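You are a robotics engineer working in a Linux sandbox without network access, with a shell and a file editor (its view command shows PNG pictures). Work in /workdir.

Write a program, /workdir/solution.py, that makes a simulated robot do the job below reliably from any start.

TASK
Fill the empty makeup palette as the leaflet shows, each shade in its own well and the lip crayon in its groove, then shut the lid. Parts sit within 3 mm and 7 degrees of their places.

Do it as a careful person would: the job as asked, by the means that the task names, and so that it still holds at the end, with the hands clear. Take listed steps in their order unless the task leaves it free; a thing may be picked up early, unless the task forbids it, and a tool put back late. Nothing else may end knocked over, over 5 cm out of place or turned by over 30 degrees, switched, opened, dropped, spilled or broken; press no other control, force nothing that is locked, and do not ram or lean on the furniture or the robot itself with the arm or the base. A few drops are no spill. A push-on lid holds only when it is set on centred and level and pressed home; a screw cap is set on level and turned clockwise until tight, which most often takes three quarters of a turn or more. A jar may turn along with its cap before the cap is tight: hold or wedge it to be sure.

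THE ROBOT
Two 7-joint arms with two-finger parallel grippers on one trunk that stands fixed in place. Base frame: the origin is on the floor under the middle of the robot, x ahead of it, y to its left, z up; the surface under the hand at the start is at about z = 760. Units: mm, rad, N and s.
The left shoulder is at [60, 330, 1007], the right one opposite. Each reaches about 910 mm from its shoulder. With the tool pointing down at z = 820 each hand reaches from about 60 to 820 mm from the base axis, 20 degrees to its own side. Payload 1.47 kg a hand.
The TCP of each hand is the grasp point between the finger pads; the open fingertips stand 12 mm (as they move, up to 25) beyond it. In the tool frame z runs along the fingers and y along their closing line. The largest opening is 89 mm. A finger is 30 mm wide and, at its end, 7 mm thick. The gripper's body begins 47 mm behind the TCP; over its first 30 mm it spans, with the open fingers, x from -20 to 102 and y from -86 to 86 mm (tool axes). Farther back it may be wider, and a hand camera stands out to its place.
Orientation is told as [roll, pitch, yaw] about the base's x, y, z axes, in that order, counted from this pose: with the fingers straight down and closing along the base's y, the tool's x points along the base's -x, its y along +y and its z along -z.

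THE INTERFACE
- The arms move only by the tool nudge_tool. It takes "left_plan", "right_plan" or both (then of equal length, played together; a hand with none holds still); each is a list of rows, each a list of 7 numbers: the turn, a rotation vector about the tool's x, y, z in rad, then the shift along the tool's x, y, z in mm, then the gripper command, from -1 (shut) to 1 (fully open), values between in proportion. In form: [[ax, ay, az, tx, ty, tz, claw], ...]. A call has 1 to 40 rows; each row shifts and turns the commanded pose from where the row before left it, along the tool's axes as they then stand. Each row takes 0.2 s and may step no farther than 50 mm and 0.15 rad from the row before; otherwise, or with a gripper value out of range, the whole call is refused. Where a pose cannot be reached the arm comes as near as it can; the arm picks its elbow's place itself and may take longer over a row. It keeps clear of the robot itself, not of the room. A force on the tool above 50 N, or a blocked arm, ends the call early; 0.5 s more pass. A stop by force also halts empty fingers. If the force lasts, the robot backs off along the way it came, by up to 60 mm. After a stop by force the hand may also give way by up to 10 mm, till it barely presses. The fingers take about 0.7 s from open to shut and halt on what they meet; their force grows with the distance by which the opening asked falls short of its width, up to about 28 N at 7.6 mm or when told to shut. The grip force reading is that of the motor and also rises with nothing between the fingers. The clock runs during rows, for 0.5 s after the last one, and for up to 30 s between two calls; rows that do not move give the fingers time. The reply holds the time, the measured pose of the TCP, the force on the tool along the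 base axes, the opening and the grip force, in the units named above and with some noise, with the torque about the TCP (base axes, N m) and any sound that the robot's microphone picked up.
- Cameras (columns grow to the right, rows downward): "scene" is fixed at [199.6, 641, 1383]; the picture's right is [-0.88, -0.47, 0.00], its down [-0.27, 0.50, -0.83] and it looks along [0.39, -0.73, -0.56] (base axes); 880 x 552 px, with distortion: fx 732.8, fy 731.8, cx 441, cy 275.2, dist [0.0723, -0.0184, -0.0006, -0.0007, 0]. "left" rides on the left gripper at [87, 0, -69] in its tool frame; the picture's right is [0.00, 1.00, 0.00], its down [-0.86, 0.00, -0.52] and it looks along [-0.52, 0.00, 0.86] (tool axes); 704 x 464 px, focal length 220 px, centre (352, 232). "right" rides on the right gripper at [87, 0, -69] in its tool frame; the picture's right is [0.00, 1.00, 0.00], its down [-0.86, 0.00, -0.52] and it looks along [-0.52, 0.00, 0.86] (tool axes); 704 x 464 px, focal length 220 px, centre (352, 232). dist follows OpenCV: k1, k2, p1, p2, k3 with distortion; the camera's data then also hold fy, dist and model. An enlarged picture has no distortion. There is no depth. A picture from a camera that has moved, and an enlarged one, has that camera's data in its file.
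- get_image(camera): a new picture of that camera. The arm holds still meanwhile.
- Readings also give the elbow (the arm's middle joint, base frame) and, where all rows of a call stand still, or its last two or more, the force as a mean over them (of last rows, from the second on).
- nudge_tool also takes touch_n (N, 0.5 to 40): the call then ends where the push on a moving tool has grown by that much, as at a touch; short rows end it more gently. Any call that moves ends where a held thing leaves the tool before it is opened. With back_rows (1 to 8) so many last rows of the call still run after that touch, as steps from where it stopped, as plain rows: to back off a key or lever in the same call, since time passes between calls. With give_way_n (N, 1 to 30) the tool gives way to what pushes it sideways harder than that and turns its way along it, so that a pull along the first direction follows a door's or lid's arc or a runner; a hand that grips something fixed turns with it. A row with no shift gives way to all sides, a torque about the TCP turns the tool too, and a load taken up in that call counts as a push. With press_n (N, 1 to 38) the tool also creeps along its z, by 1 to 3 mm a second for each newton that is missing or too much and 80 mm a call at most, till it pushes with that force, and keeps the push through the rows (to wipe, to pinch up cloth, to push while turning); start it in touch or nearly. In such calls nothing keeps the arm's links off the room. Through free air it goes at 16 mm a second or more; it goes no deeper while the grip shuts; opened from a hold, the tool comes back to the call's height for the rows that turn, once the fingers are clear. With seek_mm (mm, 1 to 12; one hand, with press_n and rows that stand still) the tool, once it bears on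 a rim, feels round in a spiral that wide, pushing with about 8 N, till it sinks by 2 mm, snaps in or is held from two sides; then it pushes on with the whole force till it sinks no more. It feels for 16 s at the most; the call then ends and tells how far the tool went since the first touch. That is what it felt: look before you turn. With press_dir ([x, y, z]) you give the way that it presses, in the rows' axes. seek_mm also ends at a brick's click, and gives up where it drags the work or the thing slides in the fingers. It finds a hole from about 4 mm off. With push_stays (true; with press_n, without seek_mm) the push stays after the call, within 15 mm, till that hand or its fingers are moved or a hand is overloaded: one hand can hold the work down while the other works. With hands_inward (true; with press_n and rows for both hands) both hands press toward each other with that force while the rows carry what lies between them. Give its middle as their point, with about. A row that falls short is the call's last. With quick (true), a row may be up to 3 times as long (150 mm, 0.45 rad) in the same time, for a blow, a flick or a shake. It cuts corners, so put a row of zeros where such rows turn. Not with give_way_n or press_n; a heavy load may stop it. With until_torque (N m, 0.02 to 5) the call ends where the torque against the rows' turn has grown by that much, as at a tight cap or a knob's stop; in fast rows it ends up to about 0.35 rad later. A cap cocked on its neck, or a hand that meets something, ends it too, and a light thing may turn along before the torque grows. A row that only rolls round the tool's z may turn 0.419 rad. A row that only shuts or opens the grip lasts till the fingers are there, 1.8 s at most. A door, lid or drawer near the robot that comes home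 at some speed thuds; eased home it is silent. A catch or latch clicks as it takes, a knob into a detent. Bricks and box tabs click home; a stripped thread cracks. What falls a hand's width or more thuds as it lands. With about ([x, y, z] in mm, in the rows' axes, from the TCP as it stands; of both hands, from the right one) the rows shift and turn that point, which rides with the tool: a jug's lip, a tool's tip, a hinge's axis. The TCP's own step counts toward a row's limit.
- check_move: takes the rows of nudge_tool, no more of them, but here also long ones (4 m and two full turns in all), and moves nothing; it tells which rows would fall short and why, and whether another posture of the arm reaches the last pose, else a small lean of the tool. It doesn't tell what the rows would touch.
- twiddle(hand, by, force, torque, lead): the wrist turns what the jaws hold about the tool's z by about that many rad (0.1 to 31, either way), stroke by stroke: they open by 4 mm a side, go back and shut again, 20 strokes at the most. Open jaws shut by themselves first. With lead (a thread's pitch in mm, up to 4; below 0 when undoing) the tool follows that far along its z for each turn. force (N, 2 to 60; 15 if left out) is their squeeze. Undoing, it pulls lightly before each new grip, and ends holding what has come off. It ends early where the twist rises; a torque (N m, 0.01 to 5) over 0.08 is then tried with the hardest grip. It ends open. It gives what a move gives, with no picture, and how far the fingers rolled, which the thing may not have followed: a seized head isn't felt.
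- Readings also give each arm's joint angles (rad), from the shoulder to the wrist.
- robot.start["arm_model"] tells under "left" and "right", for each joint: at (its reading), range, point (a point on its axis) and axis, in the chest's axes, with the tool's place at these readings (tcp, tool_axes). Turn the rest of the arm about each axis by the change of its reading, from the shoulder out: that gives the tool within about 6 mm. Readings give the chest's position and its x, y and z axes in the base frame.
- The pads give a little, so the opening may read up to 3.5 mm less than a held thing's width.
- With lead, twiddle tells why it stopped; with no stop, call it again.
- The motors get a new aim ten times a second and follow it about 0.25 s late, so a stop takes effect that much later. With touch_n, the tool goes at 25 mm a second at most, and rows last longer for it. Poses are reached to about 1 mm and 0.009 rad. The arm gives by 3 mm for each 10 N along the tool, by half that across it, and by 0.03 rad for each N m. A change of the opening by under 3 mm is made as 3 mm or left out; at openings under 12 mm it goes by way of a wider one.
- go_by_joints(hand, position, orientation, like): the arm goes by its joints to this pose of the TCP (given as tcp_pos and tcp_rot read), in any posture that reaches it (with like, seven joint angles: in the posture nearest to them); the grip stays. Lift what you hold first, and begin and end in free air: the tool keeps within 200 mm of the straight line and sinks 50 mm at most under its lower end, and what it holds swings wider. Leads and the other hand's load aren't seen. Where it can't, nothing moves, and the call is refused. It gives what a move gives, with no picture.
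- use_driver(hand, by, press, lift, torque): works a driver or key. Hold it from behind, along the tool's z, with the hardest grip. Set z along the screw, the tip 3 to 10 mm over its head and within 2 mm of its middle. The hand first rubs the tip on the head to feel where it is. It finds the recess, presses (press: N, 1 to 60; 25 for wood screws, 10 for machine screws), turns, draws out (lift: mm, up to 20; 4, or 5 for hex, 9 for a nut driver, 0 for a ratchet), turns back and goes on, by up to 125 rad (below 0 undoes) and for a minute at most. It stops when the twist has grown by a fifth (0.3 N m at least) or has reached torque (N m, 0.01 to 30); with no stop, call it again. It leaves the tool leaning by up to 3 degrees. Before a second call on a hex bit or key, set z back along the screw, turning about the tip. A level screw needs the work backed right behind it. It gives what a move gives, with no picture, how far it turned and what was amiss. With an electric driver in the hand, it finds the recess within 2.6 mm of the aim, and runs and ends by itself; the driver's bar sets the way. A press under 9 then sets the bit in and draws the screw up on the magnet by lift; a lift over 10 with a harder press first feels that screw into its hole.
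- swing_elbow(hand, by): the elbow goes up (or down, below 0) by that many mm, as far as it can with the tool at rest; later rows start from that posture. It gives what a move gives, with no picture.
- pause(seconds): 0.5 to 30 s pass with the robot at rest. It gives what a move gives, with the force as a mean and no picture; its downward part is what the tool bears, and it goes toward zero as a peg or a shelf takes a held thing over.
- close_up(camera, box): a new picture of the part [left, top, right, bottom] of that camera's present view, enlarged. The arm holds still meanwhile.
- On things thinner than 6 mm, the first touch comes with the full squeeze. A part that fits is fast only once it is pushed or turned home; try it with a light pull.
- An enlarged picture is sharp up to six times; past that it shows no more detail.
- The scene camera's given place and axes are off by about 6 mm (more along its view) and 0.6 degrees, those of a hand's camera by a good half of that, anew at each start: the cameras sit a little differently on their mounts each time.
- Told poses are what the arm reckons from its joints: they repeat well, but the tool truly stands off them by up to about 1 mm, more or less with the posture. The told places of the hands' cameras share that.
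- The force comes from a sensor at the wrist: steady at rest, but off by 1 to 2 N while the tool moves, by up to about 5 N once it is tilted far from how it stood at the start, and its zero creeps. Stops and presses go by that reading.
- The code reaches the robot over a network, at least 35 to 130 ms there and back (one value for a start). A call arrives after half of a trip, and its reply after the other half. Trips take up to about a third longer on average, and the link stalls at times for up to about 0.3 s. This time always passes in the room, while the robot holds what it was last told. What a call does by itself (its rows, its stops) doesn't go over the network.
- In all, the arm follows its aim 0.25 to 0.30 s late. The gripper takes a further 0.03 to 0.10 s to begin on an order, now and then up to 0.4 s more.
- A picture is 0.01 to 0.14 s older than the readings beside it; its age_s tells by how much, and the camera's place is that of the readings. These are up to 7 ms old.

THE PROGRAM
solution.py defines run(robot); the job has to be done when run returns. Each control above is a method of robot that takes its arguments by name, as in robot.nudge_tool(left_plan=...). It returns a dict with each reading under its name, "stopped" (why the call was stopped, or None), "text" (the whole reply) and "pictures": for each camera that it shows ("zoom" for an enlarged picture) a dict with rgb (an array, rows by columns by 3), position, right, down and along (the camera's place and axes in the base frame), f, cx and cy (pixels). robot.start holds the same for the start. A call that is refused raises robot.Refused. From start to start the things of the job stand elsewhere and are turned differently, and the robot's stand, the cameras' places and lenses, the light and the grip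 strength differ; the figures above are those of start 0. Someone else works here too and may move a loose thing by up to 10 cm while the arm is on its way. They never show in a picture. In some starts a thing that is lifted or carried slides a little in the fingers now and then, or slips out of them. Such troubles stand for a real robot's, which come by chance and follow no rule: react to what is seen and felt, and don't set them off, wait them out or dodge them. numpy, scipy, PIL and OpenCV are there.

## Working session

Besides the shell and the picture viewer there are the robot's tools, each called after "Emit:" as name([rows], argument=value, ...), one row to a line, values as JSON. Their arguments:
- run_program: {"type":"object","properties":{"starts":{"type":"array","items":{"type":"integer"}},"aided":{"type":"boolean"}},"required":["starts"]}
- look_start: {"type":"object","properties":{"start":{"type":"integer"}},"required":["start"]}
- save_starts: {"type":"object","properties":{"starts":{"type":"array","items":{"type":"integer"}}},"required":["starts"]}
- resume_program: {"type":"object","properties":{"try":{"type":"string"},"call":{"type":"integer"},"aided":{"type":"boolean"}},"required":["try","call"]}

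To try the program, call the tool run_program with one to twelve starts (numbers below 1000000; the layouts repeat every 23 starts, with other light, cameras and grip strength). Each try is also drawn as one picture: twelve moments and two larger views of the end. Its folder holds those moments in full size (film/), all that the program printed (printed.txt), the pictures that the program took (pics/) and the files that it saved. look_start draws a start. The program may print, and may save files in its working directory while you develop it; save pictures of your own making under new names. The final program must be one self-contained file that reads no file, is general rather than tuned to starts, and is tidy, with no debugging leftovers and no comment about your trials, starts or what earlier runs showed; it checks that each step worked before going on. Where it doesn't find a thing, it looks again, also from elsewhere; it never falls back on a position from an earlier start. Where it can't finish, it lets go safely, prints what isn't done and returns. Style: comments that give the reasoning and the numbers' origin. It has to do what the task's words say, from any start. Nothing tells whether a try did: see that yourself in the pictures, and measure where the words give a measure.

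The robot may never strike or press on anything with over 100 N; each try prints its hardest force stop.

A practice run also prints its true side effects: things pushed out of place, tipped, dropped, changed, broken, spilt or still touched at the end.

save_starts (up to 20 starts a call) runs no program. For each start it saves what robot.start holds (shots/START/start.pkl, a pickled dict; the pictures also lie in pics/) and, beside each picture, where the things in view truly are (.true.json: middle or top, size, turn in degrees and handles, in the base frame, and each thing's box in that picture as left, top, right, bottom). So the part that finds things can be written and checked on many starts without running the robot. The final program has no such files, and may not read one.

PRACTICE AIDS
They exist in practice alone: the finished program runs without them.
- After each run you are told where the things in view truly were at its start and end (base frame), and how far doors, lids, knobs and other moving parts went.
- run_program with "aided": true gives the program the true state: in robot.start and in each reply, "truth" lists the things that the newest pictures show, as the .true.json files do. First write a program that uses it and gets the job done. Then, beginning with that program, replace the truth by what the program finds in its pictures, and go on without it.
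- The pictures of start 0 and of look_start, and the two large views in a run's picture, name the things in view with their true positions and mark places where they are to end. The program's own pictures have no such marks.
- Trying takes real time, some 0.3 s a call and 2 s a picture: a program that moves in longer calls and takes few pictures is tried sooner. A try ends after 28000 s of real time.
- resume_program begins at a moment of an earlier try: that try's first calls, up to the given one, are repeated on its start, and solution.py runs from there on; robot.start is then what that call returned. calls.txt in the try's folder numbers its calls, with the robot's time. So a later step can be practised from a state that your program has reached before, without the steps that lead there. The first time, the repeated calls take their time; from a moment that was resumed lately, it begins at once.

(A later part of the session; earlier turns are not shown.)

Emit:
run_program(starts=[0,1,2,3,4,5])

```text
start 0: the program crashed; ended at 1033 s after 637 calls; force stops 0; side effects: pal gold on the floor; picture: runs/019_start0/film.png
truly, at the start (base frame, mm): refill case middle [637.0, -20.0, 773.0], turned -90.0 degrees; eyeshadow refill middle [731.0, -293.0, 773.0], turned -73.0 degrees; eyeshadow refill middle [468.0, 165.0, 773.0], turned 78.0 degrees; eyeshadow refill middle [528.0, -147.0, 773.0], turned 82.0 degrees; eyeshadow refill middle [474.0, 98.0, 773.0], turned 76.0 degrees; eyeshadow refill middle [538.0, 15.0, 773.0], turned -64.0 degrees; eyeshadow refill middle [570.0, 242.0, 773.0], turned 41.0 degrees; eyeshadow refill middle [668.0, 156.0, 773.0], turned -16.0 degrees; eyeshadow refill middle [721.0, -218.0, 773.0],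 turned -157.0 degrees; blush refill middle [664.0, 268.0, 769.0], turned -123.0 degrees; blush refill middle [458.0, -115.0, 771.0], turned -6.0 degrees; lip crayon middle [534.0, -250.0, 773.0], turned -24.0 degrees; project board middle [602.0, -20.0, 765.0], turned -90.0 degrees; refill case lid middle [746.0, -20.0, 833.0], turned to 120.0 degrees (shut 0.0, open 120.0)
truly, at the end (base frame, mm): 
truly, parts that move: refill case lid turns from 0 (shut) to 120 (open) degrees: 120 at the start, 120 to 120 on the way, 120 at the end; mirror light knob turns from 0 (shut) to 120 (open) degrees: 0 at the start, 0 to 0 on the way, 0 at the end
3, 9: 0.38, 10: 0.0} 10
  round done {0: 0.12, 2: 0.1, 3: 0.05, 4: 0.18, 5: 0.07, 6: 0.1, 7: 0.14, 8: 0.13, 9: 0.38, 10: 0.0} 10
TROUBLE its part isn't found
  round done {0: 0.11, 2: 0.1, 3: 0.05, 4: 0.18, 5: 0.07, 6: 0.1, 7: 0.14, 8: 0.13, 9: 0.38, 10: 0.0} 10
  round done {0: 0.09, 2: 0.1, 3: 0.05, 4: 0.18, 5: 0.07, 6: 0.1, 7: 0.14, 8: 0.13, 9: 0.38, 10: 0.0} 10
  round done {0: 0.09, 2: 0.1, 3: 0.05, 4: 0.19, 5: 0.07, 6: 0.1, 7: 0.14, 8: 0.13, 9: 0.39, 10: 0.0} 10
TROUBLE its part isn't found
short [ 614.48  -20.26 1000.      0.      0.     -0.  ] [-5.68  1.66 -0.6   0.01 -0.   -0.  ] [0.518, 0.579, -0.003, 1.148, -0.002, 1.414, -2.635] finger_force: 0.0
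right_joint angles: [0.518, 0.579, -0.003, 1.148, -0.002, 1.414, -2.635]
right_elbow: [238.2, -229.1, 1223.0]
right joints allow a turn about the tool's z of: [6.109, -0.524]
chest position: [-0.0, -0.1, 1007.0]
chest axes: [[1.0, 0.0001, 0.0], [-0.0001, 1.0, 0.0], [0.0, 0.0, 1.0]]
seated []
Traceback (most recent call last):
  File "solution.py", line 1601, in run
    self.fill(well)
    ~~~~~~~~~^^^^^^
  File "solution.py", line 1500, in fill
    raise Trouble("its part isn't found")
<run_path>.Trouble: its part isn't found

During handling of the above exception, another exception occurred:

Traceback (most recent call last):
  File "solution.py", line 1626, in run
    job.run()
    ~~~~~~~^^
  File "solution.py", line 1606, in run
    self.find_case()
    ~~~~~~~~~~~~~~^^
  File "solution.py", line 1213, in find_case
    for view in views():
                ~~~~~^^
  File "solution.py", line 1205, in views
    yield self.overlook(self.case[:3, 3], 1.5, offset=(-20, 0), z=1000)
          ~~~~~~~~~~~~~^^^^^^^^^^^^^^^^^^^^^^^^^^^^^^^^^^^^^^^^^^^^^^^^
  File "solution.py", line 1195, in overlook
    self.go(arm, poses_of(stance)[0])
    ~~~~~~~^^^^^^^^^^^^^^^^^^^^^^^^^^
  File "solution.py", line 1177, in go
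    self.follow(arm, stance_of(arm.hand, pose))
    ~~~~~~~~~~~^^^^^^^^^^^^^^^^^^^^^^^^^^^^^^^^
  File "solution.py", line 1162, in follow
    arm.travel(route, 45 if arm.part is None else 30)
    ~~~~~~~~~~^^^^^^^^^^^^^^^^^^^^^^^^^^^^^^^^^^^^^^^
  File "solution.py", line 1085, in travel
    raise Trouble(f"the {self.hand} arm fell short")
<run_path>.Trouble: the right arm fell short

start 1: the program crashed; ended at 754 s after 409 calls; force stops 0; side effects: pal crayon is still touched; picture: runs/019_start1/film.png
truly, at the start (base frame, mm): refill case middle [712.0, -55.0, 773.0], turned 89.0 degrees; eyeshadow refill middle [773.0, -347.0, 771.0], turned -54.0 degrees; eyeshadow refill middle [579.0, 70.0, 773.0], turned 146.0 degrees; eyeshadow refill middle [541.0, -282.0, 773.0], turned 40.0 degrees; eyeshadow refill middle [600.0, 220.0, 767.0], turned -74.0 degrees; eyeshadow refill middle [597.0, -344.0, 772.0], turned -149.0 degrees; eyeshadow refill middle [567.0, 154.0, 773.0], turned -117.0 degrees; eyeshadow refill middle [667.0, 142.0, 773.0], turned 88.0 degrees; eyeshadow refill middle [543.0, -218.0, 773.0], turned -49.0 degrees; blush refill middle [719.0, 168.0, 773.0], turned -11.0 degrees; blush refill middle [621.0, -273.0, 773.0], turned -76.0 degrees; lip crayon middle [525.0, -37.0, 773.0], turned -75.0 degrees; refill case lid middle [603.0, -53.0, 833.0], turned to 120.0 degrees (shut 0.0, open 120.0); project board middle [652.0, -70.0, 765.0], turned -90.0 degrees; bangle middle [677.0, 310.0, 765.0], turned -89.0 degrees
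truly, at the end (base frame, mm): refill case middle [703.0, -58.0, 773.0], turned 89.0 degrees; eyeshadow refill middle [668.0, -146.0, 781.0], turned -1.0 degrees; eyeshadow refill middle [580.0, 70.0, 773.0], turned 146.0 degrees; eyeshadow refill middle [669.0, -61.0, 781.0], turned 0.0 degrees; eyeshadow refill middle [670.0, -20.0, 781.0], turned -91.0 degrees; eyeshadow refill middle [713.0, -147.0, 781.0], turned -91.0 degrees; eyeshadow refill middle [714.0, -105.0, 781.0], turned -90.0 degrees; eyeshadow refill middle [715.0, -63.0, 781.0], turned 89.0 degrees; eyeshadow refill middle [714.0, -21.0, 781.0], turned -1.0 degrees; blush refill middle [670.0, 27.0, 781.0], turned -11.0 degrees; blush refill middle [623.0, -273.0, 773.0], turned -75.0 degrees; lip crayon middle [514.0, -45.0, 808.0], turned -75.0 degrees; refill case lid middle [595.0, -57.0, 833.0], turned to 120.0 degrees (shut 0.0, open 120.0); project board middle [652.0, -70.0, 765.0], turned -90.0 degrees; palette leaflet middle [900.0, 5.0, 893.0], turned -90.0 degrees; bangle middle [677.0, 310.0, 765.0], turned -89.0 degrees
truly, parts that move: refill case lid turns from 0 (shut) to 120 (open) degrees: 120 at the start, 84.5 to 120 on the way, 120 at the end; mirror light knob turns from 0 (shut) to 120 (open) degrees: 0 at the start, 0 to 0 on the way, 0 at the end; mirror head turns from 0 (shut) to 180 (open) degrees: 0 at the start, 0 to 0 on the way, 0 at the end
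6.72] [0. 0.] 2.0 675.8 695.2
lid right [530.57 -57.44 901.69   0.     0.    -0.  ] [621.02 -58.47 936.8    0.     0.    -0.  ]
  swung None [-0.4, 0.0, 0.0]
  by spot 14.89 right [ 573.04 -169.4   773.  ]
  take right [525.8  -40.8  769.16] change [2.83 8.02 2.74] [ 3.89  0.   -0.82] 2.61
well 10 [525.8  -40.8  769.16] [0. 0.] 3.0 675.8 720.3
lid right [676.56 -59.1  934.77   0.     0.05  -0.11] [583.71 -58.05 920.44   0.     0.05  -0.11]
  swung None [-0.2, 0.1, -0.4]
  direct 8.83 right 26.0
  by spot 8.96 left [553.04 140.6  773.  ]
  take right [526.86 -39.45 769.24] change [-1.33 -1.03 -0.37] [ 0.29 -0.   -0.52] 2.87
TROUBLE there is no clear way for the right hand
seated [0, 2, 3, 4, 5, 6, 7, 8]
Traceback (most recent call last):
  File "solution.py", line 1601, in run
    self.fill(well)
    ~~~~~~~~~^^^^^^
  File "solution.py", line 1525, in fill
    self.insert(arm, well, place)
    ~~~~~~~~~~~^^^^^^^^^^^^^^^^^^
  File "solution.py", line 1399, in insert
    self.go(arm, shifted(above_set(self.case @ place @ inverse(arm.held)), aside))
    ~~~~~~~^^^^^^^^^^^^^^^^^^^^^^^^^^^^^^^^^^^^^^^^^^^^^^^^^^^^^^^^^^^^^^^^^^^^^^^
  File "solution.py", line 1177, in go
    self.follow(arm, stance_of(arm.hand, pose))
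    ~~~~~~~~~~~^^^^^^^^^^^^^^^^^^^^^^^^^^^^^^^^
  File "solution.py", line 1161, in follow
    raise Trouble(f"there is no clear way for the {arm.hand} hand")
<run_path>.Trouble: there is no clear way for the right hand

During handling of the above exception, another exception occurred:

Traceback (most recent call last):
  File "solution.py", line 1626, in run
    job.run()
    ~~~~~~~^^
  File "solution.py", line 1605, in run
    self.empty_hands()
    ~~~~~~~~~~~~~~~~^^
  File "solution.py", line 1582, in empty_hands
    self.set_down(arm, arm.taken_at)
    ~~~~~~~~~~~~~^^^^^^^^^^^^^^^^^^^
  File "solution.py", line 1449, in set_down
    self.go(arm, shifted(tool, TAKE_HOVER * EZ))
    ~~~~~~~^^^^^^^^^^^^^^^^^^^^^^^^^^^^^^^^^^^^^
  File "solution.py", line 1177, in go
    self.follow(arm, stance_of(arm.hand, pose))
    ~~~~~~~~~~~^^^^^^^^^^^^^^^^^^^^^^^^^^^^^^^^
  File "solution.py", line 1161, in follow
    raise Trouble(f"there is no clear way for the {arm.hand} hand")
<run_path>.Trouble: there is no clear way for the right hand

start 2: the program ran to its end; ended at 519 s after 342 calls; force stops 0; side effects: none; picture: runs/019_start2/film.png
truly, at the start (base frame, mm): refill case middle [537.0, 80.0, 773.0], turned -90.0 degrees; eyeshadow refill middle [478.0, -176.0, 773.0], turned -173.0 degrees; eyeshadow refill middle [466.0, 292.0, 773.0], turned -127.0 degrees; eyeshadow refill middle [528.0, -142.0, 773.0], turned -47.0 degrees; eyeshadow refill middle [380.0, 234.0, 773.0], turned -65.0 degrees; eyeshadow refill middle [607.0, -139.0, 773.0], turned 98.0 degrees; eyeshadow refill middle [538.0, 300.0, 773.0], turned 0.0 degrees; eyeshadow refill middle [397.0, 138.0, 773.0], turned 83.0 degrees; eyeshadow refill middle [419.0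, -6.0, 773.0], turned 25.0 degrees; blush refill middle [560.0, 366.0, 770.0], turned -135.0 degrees; blush refill middle [372.0, 73.0, 773.0], turned -105.0 degrees; lip crayon middle [371.0, -110.0, 773.0], turned -123.0 degrees; project board middle [502.0, 80.0, 765.0], turned -90.0 degrees; refill case lid middle [646.0, 80.0, 833.0], turned to 120.0 degrees (shut 0.0, open 120.0); bangle middle [575.0, 458.0, 765.0], turned -72.0 degrees; swatch card middle [665.0, -360.0, 760.0], turned -84.0 degrees
truly, at the end (base frame, mm): refill case middle [533.0, 83.0, 773.0], turned -91.0 degrees; eyeshadow refill middle [569.0, 171.0, 781.0], turned 179.0 degrees; eyeshadow refill middle [568.0, 129.0, 781.0], turned 179.0 degrees; eyeshadow refill middle [567.0, 86.0, 781.0], turned -91.0 degrees; eyeshadow refill middle [567.0, 44.0, 781.0], turned -91.0 degrees; eyeshadow refill middle [523.0, 170.0, 781.0], turned 89.0 degrees; eyeshadow refill middle [523.0, 128.0, 781.0], turned 0.0 degrees; eyeshadow refill middle [521.0, 87.0, 781.0], turned 89.0 degrees; eyeshadow refill middle [521.0, 45.0, 781.0], turned 0.0 degrees; blush refill middle [566.0, -2.0, 781.0], turned 146.0 degrees; blush refill middle [521.0, -2.0, 781.0], turned -105.0 degrees; lip crayon middle [371.0, -110.0, 773.0], turned -123.0 degrees; bangle middle [575.0, 458.0, 765.0], turned -72.0 degrees; swatch card middle [665.0, -360.0, 760.0], turned -84.0 degrees; brush washing bowl middle [701.0, 473.0, 789.0], turned 2.0 degrees; palette lid middle [695.0, -465.0, 771.0], turned to -0.0 degrees (shut 0.0, open 135.0)
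truly, parts that move: refill case lid turns from 0 (shut) to 120 (open) degrees: 120 at the start, 120 to 120 on the way, 120 at the end; palette lid turns from 0 (shut) to 135 (open) degrees: -0 at the start, -0 to -0 on the way, -0 at the end; mirror light knob turns from 0 (shut) to 120 (open) degrees: 0 at the start, 0 to 0 on the way, 0 at the end; mirror head turns from 0 (shut) to 180 (open) degrees: 0 at the start, 0 to 0 on the way, 0 at the end
 -0.3] True
   seek [-5.39  2.71 -0.84] [0.1, -1.1, 3.2] None
   case [-4.36  1.15  0.37] [-0.03  0.06 -0.38]
  seat [-0.27  0.49  0.51] 0.65 2.78
well 8 [560.13 366.74 769.79] [0.12 0.14] 2.0 396.6 359.7
  direct 1.69 left 48.0
short [559.62 375.77 829.49   1.31  -0.08  -0.03] [ 6.38  0.93  0.51 -0.02  0.01  0.  ] [-0.353, 0.311, 0.246, 2.084, 0.0, 0.744, -1.97] 34.8
right_finger_force: 0.0
right_joint angles: [0.11, -0.44, -0.354, 2.288, -0.155, 1.271, -1.752]
right_elbow: [-18.0, -357.0, 1292.9]
left joints allow a turn about the tool's z of: [1.745, -5.76]
chest position: [0.1, -0.0, 1007.0]
chest axes: [[1.0, 0.0, 0.0], [0.0, 1.0, 0.0], [0.0, 0.0, 1.0]]
TROUBLE the left arm fell short
well 8 [560.13 366.74 769.79] [0.12 0.14] 2.0 402.8 359.7
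  direct 1.69 left 48.0
  take left [559.33 366.94 770.02] change [-0.81 -0.06  0.26] [ 0.22 -0.51  0.  ] 3.0
  held [-0.99 -0.07 -2.21] [ 0.38 -0.19 -0.  ] 2.77
   case [-0.3   0.02  0.18] [-0.04 -0.01  0.13]
   in [-0.28  0.16  0.59] drop 0.0 [0.0, 0.1, -0.1] False
   case [ 0.6  -0.02 -0.07] [ 0.01  0.02 -0.13]
  seat [-0.86  0.36  0.34] 0.15 3.0
well 9 [371.88  73.16 772.63] [-0.13  0.06] 1.2 424.4 359.7
  direct 1.02 right 48.0
  take right [371.19  73.37 773.81] change [0.2  0.7  1.17] [ 0.04 -0.51  0.  ] 2.96
  held [ 0.13 -0.45 -1.2 ] [ 0.34 -0.02 -0.  ] 2.92
   case [-0.57 -0.31  0.34] [-0.06  0.07  0.11]
   in [-0.33 -0.21 -0.2 ] drop 0.0 [-0.8, -1.0, 1.1] False
   case [-0.52 -0.08  0.07] [-0.01  0.05 -0.09]
  seat [ 0.6  -0.12  0.19] 0.3 2.81
well 10 [ 371.16 -109.32  772.19] [0. 0.] 1.0 429.5 449.6
  direct 2.91 left 26.0
  not there 2.19
well 10 [ 371.17 -109.38  772.22] [0. 0.] 1.0 464.3 472.1
  direct 2.91 left 26.0
  not there 2.16
well 10 [ 371.18 -109.09  771.96] [0. 0.] 1.0 482.6 488.1
  direct 2.91 right 26.0
  take right [ 367.19 -114.34  766.01] change [ 0.49  6.64 -5.88] [ 2.74  0.   -0.88] 2.46
well 10 [ 367.19 -114.34  766.01] [0. 0.] 2.0 482.6 492.7
  direct 3.26 right 26.0
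  take right [ 370.43 -109.65  773.57] change [-0.07 -5.43  7.76] [-3.23  0.    0.52] 2.76
well 10 [ 370.43 -109.65  773.57] [0. 0.] 3.0 482.6 494.4
  direct 2.92 left 26.0
  take left [ 369.94 -114.48  767.15] change [-2.25  4.44 -6.33] [ 2.44  0.   -0.47] 2.25
well 10 [ 369.94 -114.48  767.15] [0. 0.] 4.0 501.3 497.6
  direct 2.92 left 26.0
  take left [ 368.97 -115.73  765.83] change [ 0.11  1.55 -1.35] [ 0.78 -0.   -0.15] 2.28
TROUBLE the fingers met something on the way down
seated [0, 1, 2, 3, 4, 5, 6, 7, 8, 9]

start 3: the program crashed; ended at 314 s after 213 calls; force stops 0; side effects: none; picture: runs/019_start3/film.png
truly, at the start (base frame, mm): refill case middle [637.0, 30.0, 773.0], turned -90.0 degrees; eyeshadow refill middle [457.0, -83.0, 771.0], turned 58.0 degrees; eyeshadow refill middle [461.0, 209.0, 772.0], turned -117.0 degrees; eyeshadow refill middle [587.0, -259.0, 770.0], turned 38.0 degrees; eyeshadow refill middle [641.0, 218.0, 773.0], turned -1.0 degrees; eyeshadow refill middle [484.0, -132.0, 773.0], turned -89.0 degrees; eyeshadow refill middle [502.0, 271.0, 773.0], turned -82.0 degrees; eyeshadow refill middle [680.0, 278.0, 773.0], turned -112.0 degrees; eyeshadow refill middle [521.0, -211.0, 773.0], turned -138.0 degrees; blush refill middle [531.0, 174.0, 773.0], turned 167.0 degrees; blush refill middle [715.0, -134.0, 773.0], turned 7.0 degrees; lip crayon middle [475.0, 94.0, 773.0], turned -93.0 degrees; project board middle [602.0, 30.0, 765.0], turned -90.0 degrees; bangle middle [640.0, 452.0, 765.0], turned -68.0 degrees
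truly, at the end (base frame, mm): refill case middle [627.0, 28.0, 773.0], turned -89.0 degrees; eyeshadow refill middle [661.0, 75.0, 781.0], turned 1.0 degrees; eyeshadow refill middle [461.0, 209.0, 772.0], turned -116.0 degrees; eyeshadow refill middle [662.0, 32.0, 781.0], turned 91.0 degrees; eyeshadow refill middle [663.0, -9.0, 781.0], turned -89.0 degrees; eyeshadow refill middle [615.0, 116.0, 781.0], turned -89.0 degrees; eyeshadow refill middle [616.0, 74.0, 781.0], turned -89.0 degrees; eyeshadow refill middle [617.0, 38.0, 785.0], turned -89.0 degrees; eyeshadow refill middle [521.0, -211.0, 773.0], turned -138.0 degrees; blush refill middle [531.0, 174.0, 773.0], turned 167.0 degrees; blush refill middle [715.0, -134.0, 773.0], turned 7.0 degrees; lip crayon middle [475.0, 94.0, 773.0], turned -93.0 degrees; refill case lid middle [736.0, 30.0, 833.0], turned to 120.0 degrees (shut 0.0, open 120.0); project board middle [602.0, 30.0, 765.0], turned -90.0 degrees; palette leaflet middle [850.0, 105.0, 893.0], turned -90.0 degrees; mirror light knob middle [912.0, -221.0, 790.0], turned to 0.0 degrees (shut 0.0, open 120.0)
truly, parts that move: refill case lid turns from 0 (shut) to 120 (open) degrees: 120 at the start, 120 to 120 on the way, 120 at the end; mirror light knob turns from 0 (shut) to 120 (open) degrees: 0 at the start, 0 to 0 on the way, 0 at the end; mirror head turns from 0 (shut) to 180 (open) degrees: 0 at the start, 0 to 0 on the way, 0 at the end; palette lid turns from 0 (shut) to 135 (open) degrees: -0 at the start, -0 to -0 on the way, -0 at the end
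[-0.54 -0.32  0.64] [0.13 0.01 0.45]
   in [ 0.37 -0.13  4.33] drop 2.01 [0.0, 0.2, -0.1] True
   seek [-5.93  2.37 -0.37] [-3.0, -3.2, 5.7] None
TROUBLE the palette isn't where it was
short [ 613.49   27.88 1000.      0.      0.     -0.  ] [ 1.71  4.12 -2.7  -0.    0.    0.  ] [0.344, 0.59, 0.236, 1.154, -0.133, 1.415, -2.581] 
right_finger_force: 0.1
right_joint angles: [-0.086, -0.421, -0.194, 2.29, -0.086, 1.265, -2.527]
right_elbow: [-13.0, -334.0, 1295.0]
left joints allow a turn about the tool's z of: [0.524, -5.934]
chest position: [-0.0, -0.2, 1007.1]
chest axes: [[1.0, 0.0, 0.0], [0.0, 1.0, 0.0], [0.0, 0.0, 1.0]]
seated [1, 2, 3, 4, 5]
Traceback (most recent call last):
  File "solution.py", line 1601, in run
    self.fill(well)
    ~~~~~~~~~^^^^^^
  File "solution.py", line 1527, in fill
    self.check_seat(arm, part, well)
    ~~~~~~~~~~~~~~~^^^^^^^^^^^^^^^^^
  File "solution.py", line 1438, in check_seat
    seat = seat_of(self.track_case(view, arm.fingers()), well)
                   ~~~~~~~~~~~~~~~^^^^^^^^^^^^^^^^^^^^^
  File "solution.py", line 1226, in track_case
    raise Trouble("the palette isn't where it was")
<run_path>.Trouble: the palette isn't where it was

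During handling of the above exception, another exception occurred:

Traceback (most recent call last):
  File "solution.py", line 1626, in run
    job.run()
    ~~~~~~~^^
  File "solution.py", line 1606, in run
    self.find_case()
    ~~~~~~~~~~~~~~^^
  File "solution.py", line 1213, in find_case
    for view in views():
                ~~~~~^^
  File "solution.py", line 1205, in views
    yield self.overlook(self.case[:3, 3], 1.5, offset=(-20, 0), z=1000)
          ~~~~~~~~~~~~~^^^^^^^^^^^^^^^^^^^^^^^^^^^^^^^^^^^^^^^^^^^^^^^^
  File "solution.py", line 1195, in overlook
    self.go(arm, poses_of(stance)[0])
    ~~~~~~~^^^^^^^^^^^^^^^^^^^^^^^^^^
  File "solution.py", line 1177, in go
    self.follow(arm, stance_of(arm.hand, pose))
    ~~~~~~~~~~~^^^^^^^^^^^^^^^^^^^^^^^^^^^^^^^^
  File "solution.py", line 1162, in follow
    arm.travel(route, 45 if arm.part is None else 30)
    ~~~~~~~~~~^^^^^^^^^^^^^^^^^^^^^^^^^^^^^^^^^^^^^^^
  File "solution.py", line 1085, in travel
    raise Trouble(f"the {self.hand} arm fell short")
<run_path>.Trouble: the left arm fell short

start 4: the program crashed; ended at 564 s after 314 calls; force stops 0; side effects: none; picture: runs/019_start4/film.png
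truly, at the start (base frame, mm): refill case middle [714.0, -75.0, 773.0], turned 92.0 degrees; eyeshadow refill middle [535.0, -305.0, 773.0], turned 145.0 degrees; eyeshadow refill middle [544.0, 155.0, 773.0], turned -58.0 degrees; eyeshadow refill middle [509.0, -247.0, 771.0], turned 152.0 degrees; eyeshadow refill middle [708.0, 103.0, 773.0], turned -159.0 degrees; eyeshadow refill middle [693.0, -280.0, 773.0], turned 172.0 degrees; eyeshadow refill middle [587.0, 36.0, 773.0], turned -148.0 degrees; eyeshadow refill middle [645.0, 103.0, 773.0], turned -63.0 degrees; eyeshadow refill middle [613.0, -348.0, 771.0], turned 51.0 degrees; blush refill middle [694.0, 177.0, 773.0], turned -152.0 degrees; blush refill middle [567.0, -162.0, 773.0], turned -127.0 degrees; lip crayon middle [547.0, -70.0, 773.0], turned -90.0 degrees; refill case lid middle [605.0, -78.0, 833.0], turned to 120.0 degrees (shut 0.0, open 120.0); project board middle [652.0, -70.0, 765.0], turned -90.0 degrees; bangle middle [699.0, 345.0, 765.0], turned -58.0 degrees
truly, at the end (base frame, mm): refill case middle [686.0, -57.0, 773.0], turned 81.0 degrees; eyeshadow refill middle [637.0, -139.0, 781.0], turned 171.0 degrees; eyeshadow refill middle [644.0, -98.0, 781.0], turned -99.0 degrees; eyeshadow refill middle [651.0, -56.0, 781.0], turned 171.0 degrees; eyeshadow refill middle [658.0, -15.0, 781.0], turned 171.0 degrees; eyeshadow refill middle [683.0, -146.0, 781.0], turned 171.0 degrees; eyeshadow refill middle [690.0, -105.0, 781.0], turned 171.0 degrees; eyeshadow refill middle [696.0, -63.0, 781.0], turned -99.0 degrees; eyeshadow refill middle [702.0, -22.0, 781.0], turned 81.0 degrees; blush refill middle [665.0, 31.0, 781.0], turned -159.0 degrees; blush refill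 middle [590.0, 170.0, 773.0], turned -134.0 degrees; lip crayon middle [547.0, -70.0, 773.0], turned -90.0 degrees; refill case lid middle [579.0, -40.0, 833.0], turned to 120.0 degrees (shut 0.0, open 120.0); project board middle [652.0, -70.0, 765.0], turned -90.0 degrees; palette leaflet middle [900.0, 5.0, 893.0], turned -90.0 degrees; bangle middle [699.0, 345.0, 765.0], turned -58.0 degrees
truly, parts that move: refill case lid turns from 0 (shut) to 120 (open) degrees: 120 at the start, 83.9 to 120 on the way, 120 at the end; mirror light knob turns from 0 (shut) to 120 (open) degrees: 0 at the start, 0 to 0 on the way, 0 at the end; mirror head turns from 0 (shut) to 180 (open) degrees: 0 at the start, 0 to 0 on the way, 0 at the end
ht_elbow: [233.9, -258.9, 1238.0]
right joints allow a turn about the tool's z of: [6.109, -0.349]
chest position: [0.2, -0.0, 1007.1]
chest axes: [[1.0, 0.0001, 0.0], [-0.0001, 1.0, 0.0], [0.0, 0.0, 1.0]]
seated [0, 1, 2, 3, 4, 5, 6, 7, 8]
Traceback (most recent call last):
  File "solution.py", line 1601, in run
    self.fill(well)
    ~~~~~~~~~^^^^^^
  File "solution.py", line 1525, in fill
    self.insert(arm, well, place)
    ~~~~~~~~~~~^^^^^^^^^^^^^^^^^^
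  File "solution.py", line 1399, in insert
    self.go(arm, shifted(above_set(self.case @ place @ inverse(arm.held)), aside))
    ~~~~~~~^^^^^^^^^^^^^^^^^^^^^^^^^^^^^^^^^^^^^^^^^^^^^^^^^^^^^^^^^^^^^^^^^^^^^^^
  File "solution.py", line 1177, in go
    self.follow(arm, stance_of(arm.hand, pose))
    ~~~~~~~~~~~^^^^^^^^^^^^^^^^^^^^^^^^^^^^^^^^
  File "solution.py", line 1162, in follow
    arm.travel(route, 45 if arm.part is None else 30)
    ~~~~~~~~~~^^^^^^^^^^^^^^^^^^^^^^^^^^^^^^^^^^^^^^^
  File "solution.py", line 1080, in travel
    raise Trouble(f"the {self.hand} arm was {stopped}")
<run_path>.Trouble: the left arm was stopped in row 3 (left hand): the held thing left the tool; the commanded pose is now the measured one

During handling of the above exception, another exception occurred:

Traceback (most recent call last):
  File "solution.py", line 1626, in run
    job.run()
    ~~~~~~~^^
  File "solution.py", line 1606, in run
    self.find_case()
    ~~~~~~~~~~~~~~^^
  File "solution.py", line 1213, in find_case
    for view in views():
                ~~~~~^^
  File "solution.py", line 1205, in views
    yield self.overlook(self.case[:3, 3], 1.5, offset=(-20, 0), z=1000)
          ~~~~~~~~~~~~~^^^^^^^^^^^^^^^^^^^^^^^^^^^^^^^^^^^^^^^^^^^^^^^^
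  File "solution.py", line 1195, in overlook
    self.go(arm, poses_of(stance)[0])
    ~~~~~~~^^^^^^^^^^^^^^^^^^^^^^^^^^
  File "solution.py", line 1177, in go
    self.follow(arm, stance_of(arm.hand, pose))
    ~~~~~~~~~~~^^^^^^^^^^^^^^^^^^^^^^^^^^^^^^^^
  File "solution.py", line 1162, in follow
    arm.travel(route, 45 if arm.part is None else 30)
    ~~~~~~~~~~^^^^^^^^^^^^^^^^^^^^^^^^^^^^^^^^^^^^^^^
  File "solution.py", line 1085, in travel
    raise Trouble(f"the {self.hand} arm fell short")
<run_path>.Trouble: the right arm fell short

start 5: the program ran to its end; ended at 458 s after 301 calls; force stops 0; side effects: none; picture: runs/019_start5/film.png
truly, at the start (base frame, mm): refill case middle [537.0, -70.0, 773.0], turned -90.0 degrees; eyeshadow refill middle [372.0, -250.0, 773.0], turned 174.0 degrees; eyeshadow refill middle [420.0, -5.0, 773.0], turned 155.0 degrees; eyeshadow refill middle [463.0, -359.0, 767.0], turned -8.0 degrees; eyeshadow refill middle [560.0, 129.0, 773.0], turned 87.0 degrees; eyeshadow refill middle [604.0, -324.0, 773.0], turned 101.0 degrees; eyeshadow refill middle [472.0, 220.0, 767.0], turned 77.0 degrees; eyeshadow refill middle [412.0, 161.0, 773.0], turned -123.0 degrees; eyeshadow refill middle [444.0, -291.0, 773.0], turned 95.0 degrees; blush refill middle [578.0, 188.0, 773.0], turned -163.0 degrees; blush refill middle [551.0, -245.0, 773.0], turned -11.0 degrees; lip crayon middle [368.0, 38.0, 773.0], turned -78.0 degrees; project board middle [502.0, -70.0, 765.0], turned -90.0 degrees; refill case lid middle [646.0, -70.0, 833.0], turned to 120.0 degrees (shut 0.0, open 120.0); bangle middle [554.0, 342.0, 765.0], turned -82.0 degrees
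truly, at the end (base frame, mm): refill case middle [537.0, -70.0, 773.0], turned -90.0 degrees; eyeshadow refill middle [447.0, 70.0, 773.0], turned -180.0 degrees; eyeshadow refill middle [571.0, -24.0, 781.0], turned 179.0 degrees; eyeshadow refill middle [571.0, -66.0, 781.0], turned 90.0 degrees; eyeshadow refill middle [571.0, -109.0, 781.0], turned 90.0 degrees; eyeshadow refill middle [526.0, 17.0, 781.0], turned 90.0 degrees; eyeshadow refill middle [526.0, -25.0, 781.0], turned 90.0 degrees; eyeshadow refill middle [525.0, -66.0, 781.0], turned -91.0 degrees; eyeshadow refill middle [525.0, -109.0, 781.0], turned 90.0 degrees; blush refill middle [570.0, -155.0, 781.0], turned -178.0 degrees; blush refill middle [526.0, -155.0, 781.0], turned -12.0 degrees; lip crayon middle [368.0, 37.0, 773.0], turned -77.0 degrees; bangle middle [554.0, 342.0, 765.0], turned -82.0 degrees; swatch card middle [665.0, -510.0, 760.0], turned -84.0 degrees; brush washing bowl middle [700.0, 319.0, 789.0], turned -8.0 degrees; palette lid middle [695.0, -615.0, 771.0], turned to -0.0 degrees (shut 0.0, open 135.0)
truly, parts that move: refill case lid turns from 0 (shut) to 120 (open) degrees: 120 at the start, 120 to 120 on the way, 120 at the end; palette lid turns from 0 (shut) to 135 (open) degrees: -0 at the start, -0 to -0 on the way, -0 at the end; mirror light knob turns from 0 (shut) to 120 (open) degrees: 0 at the start, 0 to 0 on the way, 0 at the end
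8.3
  direct 1.11 right 42.0
  take right [ 443.88 -290.31  772.76] change [0.13 0.72 0.56] [-0.28 -1.28 -0.07] 2.81
  held [0.05 0.75 0.1 ] [ 0.37  0.14 -0.06] 2.62
   case [-0.57 -0.84  0.48] [-0.03  0.07 -0.45]
   in [-0.08  0.77  0.14] drop 0.0 [-0.4, 2.0, -0.1] False
   case [0.38 0.13 0.49] [-0.05  0.05 -0.22]
  seat [ 0.03  0.22 -0.62] 0.15 2.94
well 8 [577.91 188.54 772.43] [0.1  0.06] 1.0 291.3 309.3
  direct 1.51 left 48.0
  take left [578.69 188.38 773.12] change [0.35 0.71 0.7 ] [ 0.27 -0.21  0.  ] 3.0
  held [-0.08  0.03 -0.5 ] [ 0.23 -0.1  -0.  ] 2.92
   case [0.2  0.15 0.28] [-0.06 -0.    0.21]
   in [ 0.13  0.09 -0.02] drop 0.0 [0.0, -0.5, 0.4] False
   case [ 0.07 -0.13  0.04] [ 0.    0.02 -0.11]
  seat [-0.5   0.46  0.38] 0.3 3.0
well 9 [ 550.5  -245.23  773.02] [ 0.07 -0.04] 1.0 332.4 312.7
  direct 1.02 right 48.0
  take right [ 550.21 -245.18  773.15] change [0.05 0.29 0.13] [-0.55  0.45  0.  ] 3.0
  held [0.24 0.34 0.21] [ 0.96 -0.29 -0.  ] 2.76
   case [-0.55 -0.21  0.24] [-0.01  0.03 -0.  ]
   in [0.03 0.02 0.21] drop 0.0 [-0.5, 0.1, -0.3] False
   case [-0.03 -0.19  0.12] [-0.01  0.04 -0.04]
  seat [0.78 0.38 0.65] 0.24 2.67
well 10 [368.06  38.22 772.61] [0. 0.] 1.0 337.0 357.8
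  direct 2.82 left 26.0
  take left [366.32  43.25 766.36] change [-0.63  5.34 -6.21] [ 2.04 -0.   -0.24] 2.43
well 10 [366.32  43.25 766.36] [0. 0.] 2.0 365.2 361.1
  direct 3.06 left 26.0
  take left [366.23  43.59 766.39] change [-0.02  0.34  0.02] [0.13 0.   0.03] 2.22
  held [-0.28 -4.26  4.46] [-1.85 -0.    0.04] 2.25
   case [-0.09  0.57 -0.  ] [-0.02  0.03  0.23]
TROUBLE the part has slid too far in the fingers
  down [-0.2  0.3  0.1] [0.0, -0.3, 0.9]
well 10 [368.07  38.55 773.39] [0. 0.] 4.0 387.8 393.6
  direct 2.82 left 26.0
  not there 2.1
well 10 [368.64  38.15 772.79] [0. 0.] 1.0 415.2 397.1
  direct 2.82 left 26.0
  take left [367.28  41.99 768.47] change [-0.52  4.08 -4.28] [ 1.36  0.   -0.13] 2.34
  held [-0.06 -3.38  4.54] [-0.88 -0.    0.14] 2.34
   case [0.01 0.3  0.09] [0.02 0.03 0.07]
TROUBLE the part has slid too far in the fingers
  down [ 0.2 -0.4  0.3] [-0.1, -0.8, 2.7]
well 10 [368.54  38.2  773.64] [0. 0.] 3.0 442.9 446.8
  direct 2.82 left 26.0
  take left [366.42  43.11 765.96] change [-0.98  5.29 -7.66] [ 1.81 -0.   -0.57] 2.43
well 10 [366.42  43.11 765.96] [0. 0.] 4.0 453.4 450.4
  direct 3.24 left 26.0
  take left [368.3   37.61 773.78] change [ 0.67 -5.55  7.98] [-3.36 -0.    0.39] 2.88
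seated [1, 2, 3, 4, 5, 6, 7, 8, 9]
```

```bash
cd /workdir; head -16 runs/019_start0/printed.txt | cut -c1-250; echo; for s in 1 2 3 4 5; do echo "== $s"; grep -v "^right\|^left\|^chest\|^  File\|^    [a-z~^ ]*[~^]\|^    self\|^    raise\|^    [a-z]" runs/019_start$s/printed.txt | grep "TROUBLE\|round\|seek\|heard\|short\|not there\|by spot\|width\|True" | cut -c1-170; done
```

```text
case [636.95 -20.88 780.  ] 0.0 [array([ 0.26, -2.56, -0.42]), array([-0.06,  1.95, -3.6 ])]
  round done {0: 0.16, 1: 0.06, 2: 0.1, 3: 0.03, 4: 0.17, 5: 0.06, 6: 0.11, 7: 0.15, 8: 0.12, 10: 0.0} 10
well 0 [ 731.3  -293.09  772.66] [ 0.16 -0.05] 1.0 115.6 110.3
  direct 2.65 right 42.0
  take right [ 731.   -291.45  772.66] change [ 0.15  1.55 -0.58] [-0.77 -0.42 -0.09] 3.0
TROUBLE the right arm was stopped in row 4 (right hand): the held thing left the tool; the commanded pose is now the measured one
well 0 [627.98 -81.19 787.24] [ 0.22 -0.01] 1.0 168.0 170.8
  direct 2.39 left 42.0
  take left [627.48 -81.46 786.85] change [-0.05 -0.56 -0.39] [ 0.33 -0.25 -0.12] 3.0
  held [0.03 1.38 0.4 ] [2.43 0.15 0.25] 2.12
   case [-1.01  0.32  0.07] [ 0.02 -0.07 -0.1 ]
   in [-0.56  0.11  4.9 ] drop 0.0 [-0.2, 0.0, 0.3] True
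   seek [-3.06  0.51  0.3 ] [-2.1, 0.6, 1.4] stopped in row 3 (left hand): it sank and bears again, or is held from two sides; the commanded pose is now the measured one
   case [-2.46 -0.16  0.13] [ 0.   -0.08  0.96]
  seat [ 3.09 -1.3   4.86] 26.61 1.92
well 0 [670.75  66.76 785.99] [ 0.22 -0.03] 4.0 202.5 174.0

== 1
  round done {0: 0.22, 1: 0.1, 2: 0.11, 3: 0.07, 4: 0.18, 5: 0.04, 6: 0.12, 7: 0.18, 8: 0.16, 9: 0.1, 10: 0.0} 11
   in [0.15 0.03 4.72] drop 0.0 [-0.5, 0.1, 0.1] True
   seek [-0.25 -0.57 -0.48] [-0.4, -0.5, 1.0] stopped in row 3 (right hand): it sank and bears again, or is held from two sides; the commanded pose is now the measured on
  by spot 9.28 right [ 662.61 -235.34  773.  ]
  not there 1.91
  by spot 9.3 right [ 712.61 -215.34  773.  ]
  not there 1.79
  by spot 9.28 right [ 712.61 -215.34  773.  ]
  not there 1.84
  by spot 9.28 right [ 712.61 -215.34  773.  ]
  not there 1.8
  by spot 9.3 right [ 722.61 -215.34  773.  ]
  not there 1.86
  by spot 9.3 right [ 712.61 -215.34  773.  ]
  not there 1.84
   in [-0.25 -0.22  4.57] drop 0.0 [-0.1, -0.1, -0.1] True
   seek [-1.95 -1.42  0.27] [-0.9, -1.3, 2.4] stopped in row 3 (right hand): it sank and bears again, or is held from two sides; the commanded pose is now the measured on
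   in [-0.24  0.37  3.99] drop 0.0 [-0.4, -0.1, -0.1] True
   seek [-4.04 -0.93 -0.41] [0.2, 0.5, 0.9] stopped in row 3 (right hand): it sank and bears again, or is held from two sides; the commanded pose is now the measured one
   seek [-7.61 -4.36  1.09] [1.2, -0.1, -1.0] None
TROUBLE the palette isn't where it was
TROUBLE the palette isn't where it was
TROUBLE the palette isn't where it was
TROUBLE the palette isn't where it was
TROUBLE the palette isn't where it was
TROUBLE the palette isn't where it was
  by spot 7.64 left [553.04 140.6  773.  ]
  not there None
  by spot 7.6 left [553.04 140.6  773.  ]
  by spot 14.89 right [ 573.04 -169.4   773.  ]
  by spot 8.96 left [553.04 140.6  773.  ]
TROUBLE there is no clear way for the right hand
== 2
  round done {1: 0.1, 2: 0.08, 3: 0.2, 4: 0.13, 5: 0.07, 6: 0.15, 7: 0.09, 8: 0.18, 9: 0.14, 10: 0.0} 10
  by spot 6.72 left [427.04 191.16 773.  ]
  by spot 5.71 left [437.09 191.53 773.  ]
  not there 2.14
   in [ 0.68 -0.09  6.92] drop 0.32 [-0.2, -0.5, 1.1] True
   seek [-0.52 -2.99  0.72] [-0.4, -0.6, 1.7] stopped in row 3 (right hand): it sank and bears again, or is held from two sides; the commanded pose is now the measured on
   in [0.51 0.21 3.76] drop 0.0 [-0.3, 0.4, -0.3] True
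   seek [-5.39  2.71 -0.84] [0.1, -1.1, 3.2] None
short [559.62 375.77 829.49   1.31  -0.08  -0.03] [ 6.38  0.93  0.51 -0.02  0.01  0.  ] [-0.353, 0.311, 0.246, 2.084, 0.0, 0.744, -1.97] 34.8
TROUBLE the left arm fell short
  not there 2.19
  not there 2.16
TROUBLE the fingers met something on the way down
== 3
  round done {0: 0.18, 1: 0.08, 2: 0.14, 3: 0.07, 4: 0.26, 5: 0.06, 6: 0.08, 7: 0.06, 8: 0.03, 9: 0.09, 10: 0.0} 11
  by spot 5.62 left [536.94  30.6  773.  ]
  by spot inf None None
TROUBLE its part can't be brought to its well
  by spot inf None None
TROUBLE its part can't be brought to its well
  by spot inf None None
TROUBLE its part can't be brought to its well
  by spot inf None None
TROUBLE its part can't be brought to its well
  not there 2.14
  not there None
TROUBLE the part doesn't show in the fingers
   in [ 0.04 -0.43  4.56] drop 0.0 [0.1, 0.0, 0.1] True
   seek [-3.66 -2.43  0.06] [-2.1, -1.1, 1.3] stopped in row 3 (left hand): it sank and bears again, or is held from two sides; the commanded pose is now the measured one
   in [ 0.37 -0.13  4.33] drop 2.01 [0.0, 0.2, -0.1] True
   seek [-5.93  2.37 -0.37] [-3.0, -3.2, 5.7] None
TROUBLE the palette isn't where it was
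short [ 613.49   27.88 1000.      0.      0.     -0.  ] [ 1.71  4.12 -2.7  -0.    0.    0.  ] [0.344, 0.59, 0.236, 1.154, -0.133, 1.415, -2.581] 
<run_path>.Trouble: the left arm fell short
== 4
  round done {0: 0.21, 1: 0.02, 2: 0.1, 3: 0.07, 4: 0.11, 5: 0.04, 6: 0.09, 7: 0.09, 8: 0.14, 9: 0.01, 10: 0.0} 11
   in [ 0.29 -0.11  5.09] drop 0.0 [-0.2, 0.2, -0.5] True
   seek [-0.11 -1.01 -0.71] [-0.3, 1.0, -0.2] stopped in row 3 (right hand): it sank and bears again, or is held from two sides; the commanded pose is now the measured on
   in [0.02 0.01 4.93] drop 0.0 [0.0, 0.4, 0.1] True
   seek [-0.38 -0.69 -0.47] [0.1, 0.7, 0.2] stopped in row 3 (right hand): it sank and bears again, or is held from two sides; the commanded pose is now the measured one
   in [-0.43  0.02  4.04] drop 0.0 [-0.1, 0.7, -0.2] True
   seek [-3.53 -0.38 -0.46] [-1.4, -0.4, 2.2] stopped in row 3 (right hand): it sank and bears again, or is held from two sides; the commanded pose is now the measured on
   in [-0.31 -0.42  4.03] drop 0.0 [-0.1, 0.8, 0.2] True
   seek [-3.41 -1.42 -0.47] [-1.2, -0.4, 2.3] stopped in row 3 (right hand): it sank and bears again, or is held from two sides; the commanded pose is now the measured on
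TROUBLE there is no clear way for the right hand
  by spot 4.59 left [560.64 123.89 773.  ]
   in [-0.51 -0.24  4.2 ] drop 0.0 [-0.4, 0.3, 0.0] True
   seek [-2.41 -0.84 -0.3 ] [-2.2, -0.4, 1.9] stopped in row 3 (right hand): it sank and bears again, or is held from two sides; the commanded pose is now the measured on
   in [ 0.   -0.22  4.35] drop 0.0 [-0.2, 0.5, 0.4] True
   seek [-1.5  -0.92 -0.65] [1.4, 1.0, 0.7] stopped in row 3 (right hand): it sank and bears again, or is held from two sides; the commanded pose is now the measured one
   in [-0.15 -0.05  4.58] drop 0.0 [-0.7, 0.1, -0.4] True
   seek [-3.65  2.35  0.18] [-1.9, 0.5, 2.1] stopped in row 3 (left hand): it sank and bears again, or is held from two sides; the commanded pose is now the measured one
  by spot 10.65 left [557.06 135.55 773.  ]
TROUBLE there is no clear way for the left hand
  by spot 2.84 left [556.38 122.07 773.  ]
  by spot 7.18 left [556.38 112.07 773.  ]
TROUBLE the left arm was stopped in row 3 (left hand): the held thing left the tool; the commanded pose is now the measured one
short [ 666.38  -57.93 1000.     -0.      0.08   -0.18] [-2.28  2.53  4.    0.    0.01 -0.  ] [0.367, 0.504, 0.082, 1.314, -0.04, 1.119, -2.698] t_finger_force: 22.4
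<run_path>.Trouble: the right arm fell short
== 5
  round done {0: 0.14, 1: 0.07, 2: 0.15, 3: 0.07, 4: 0.16, 5: 0.06, 6: 0.09, 7: 0.07, 8: 0.11, 9: 0.08, 10: 0.0} 11
  by spot 6.51 right [447.08  80.38 773.  ]
  not there None
TROUBLE its part can't be reached
TROUBLE its part can't be reached
TROUBLE its part can't be reached
TROUBLE its part can't be reached
  by spot 3.22 right [446.91  70.06 773.  ]
   in [-0.17 -0.33  5.38] drop 0.0 [-0.9, 0.9, 1.1] True
   seek [ 0.93  0.37 -0.42] [-0.2, -0.5, 0.0] stopped in row 3 (left hand): it sank and bears again, or is held from two sides; the commanded pose is now the measured one
   in [0.88 0.55 3.62] drop 0.0 [-0.2, -0.2, 0.0] True
   seek [-1.32  2.45 -0.68] [0.8, -0.3, 0.8] stopped in row 3 (left hand): it sank and bears again, or is held from two sides; the commanded pose is now the measured one
TROUBLE the part has slid too far in the fingers
  not there 2.1
TROUBLE the part has slid too far in the fingers
```

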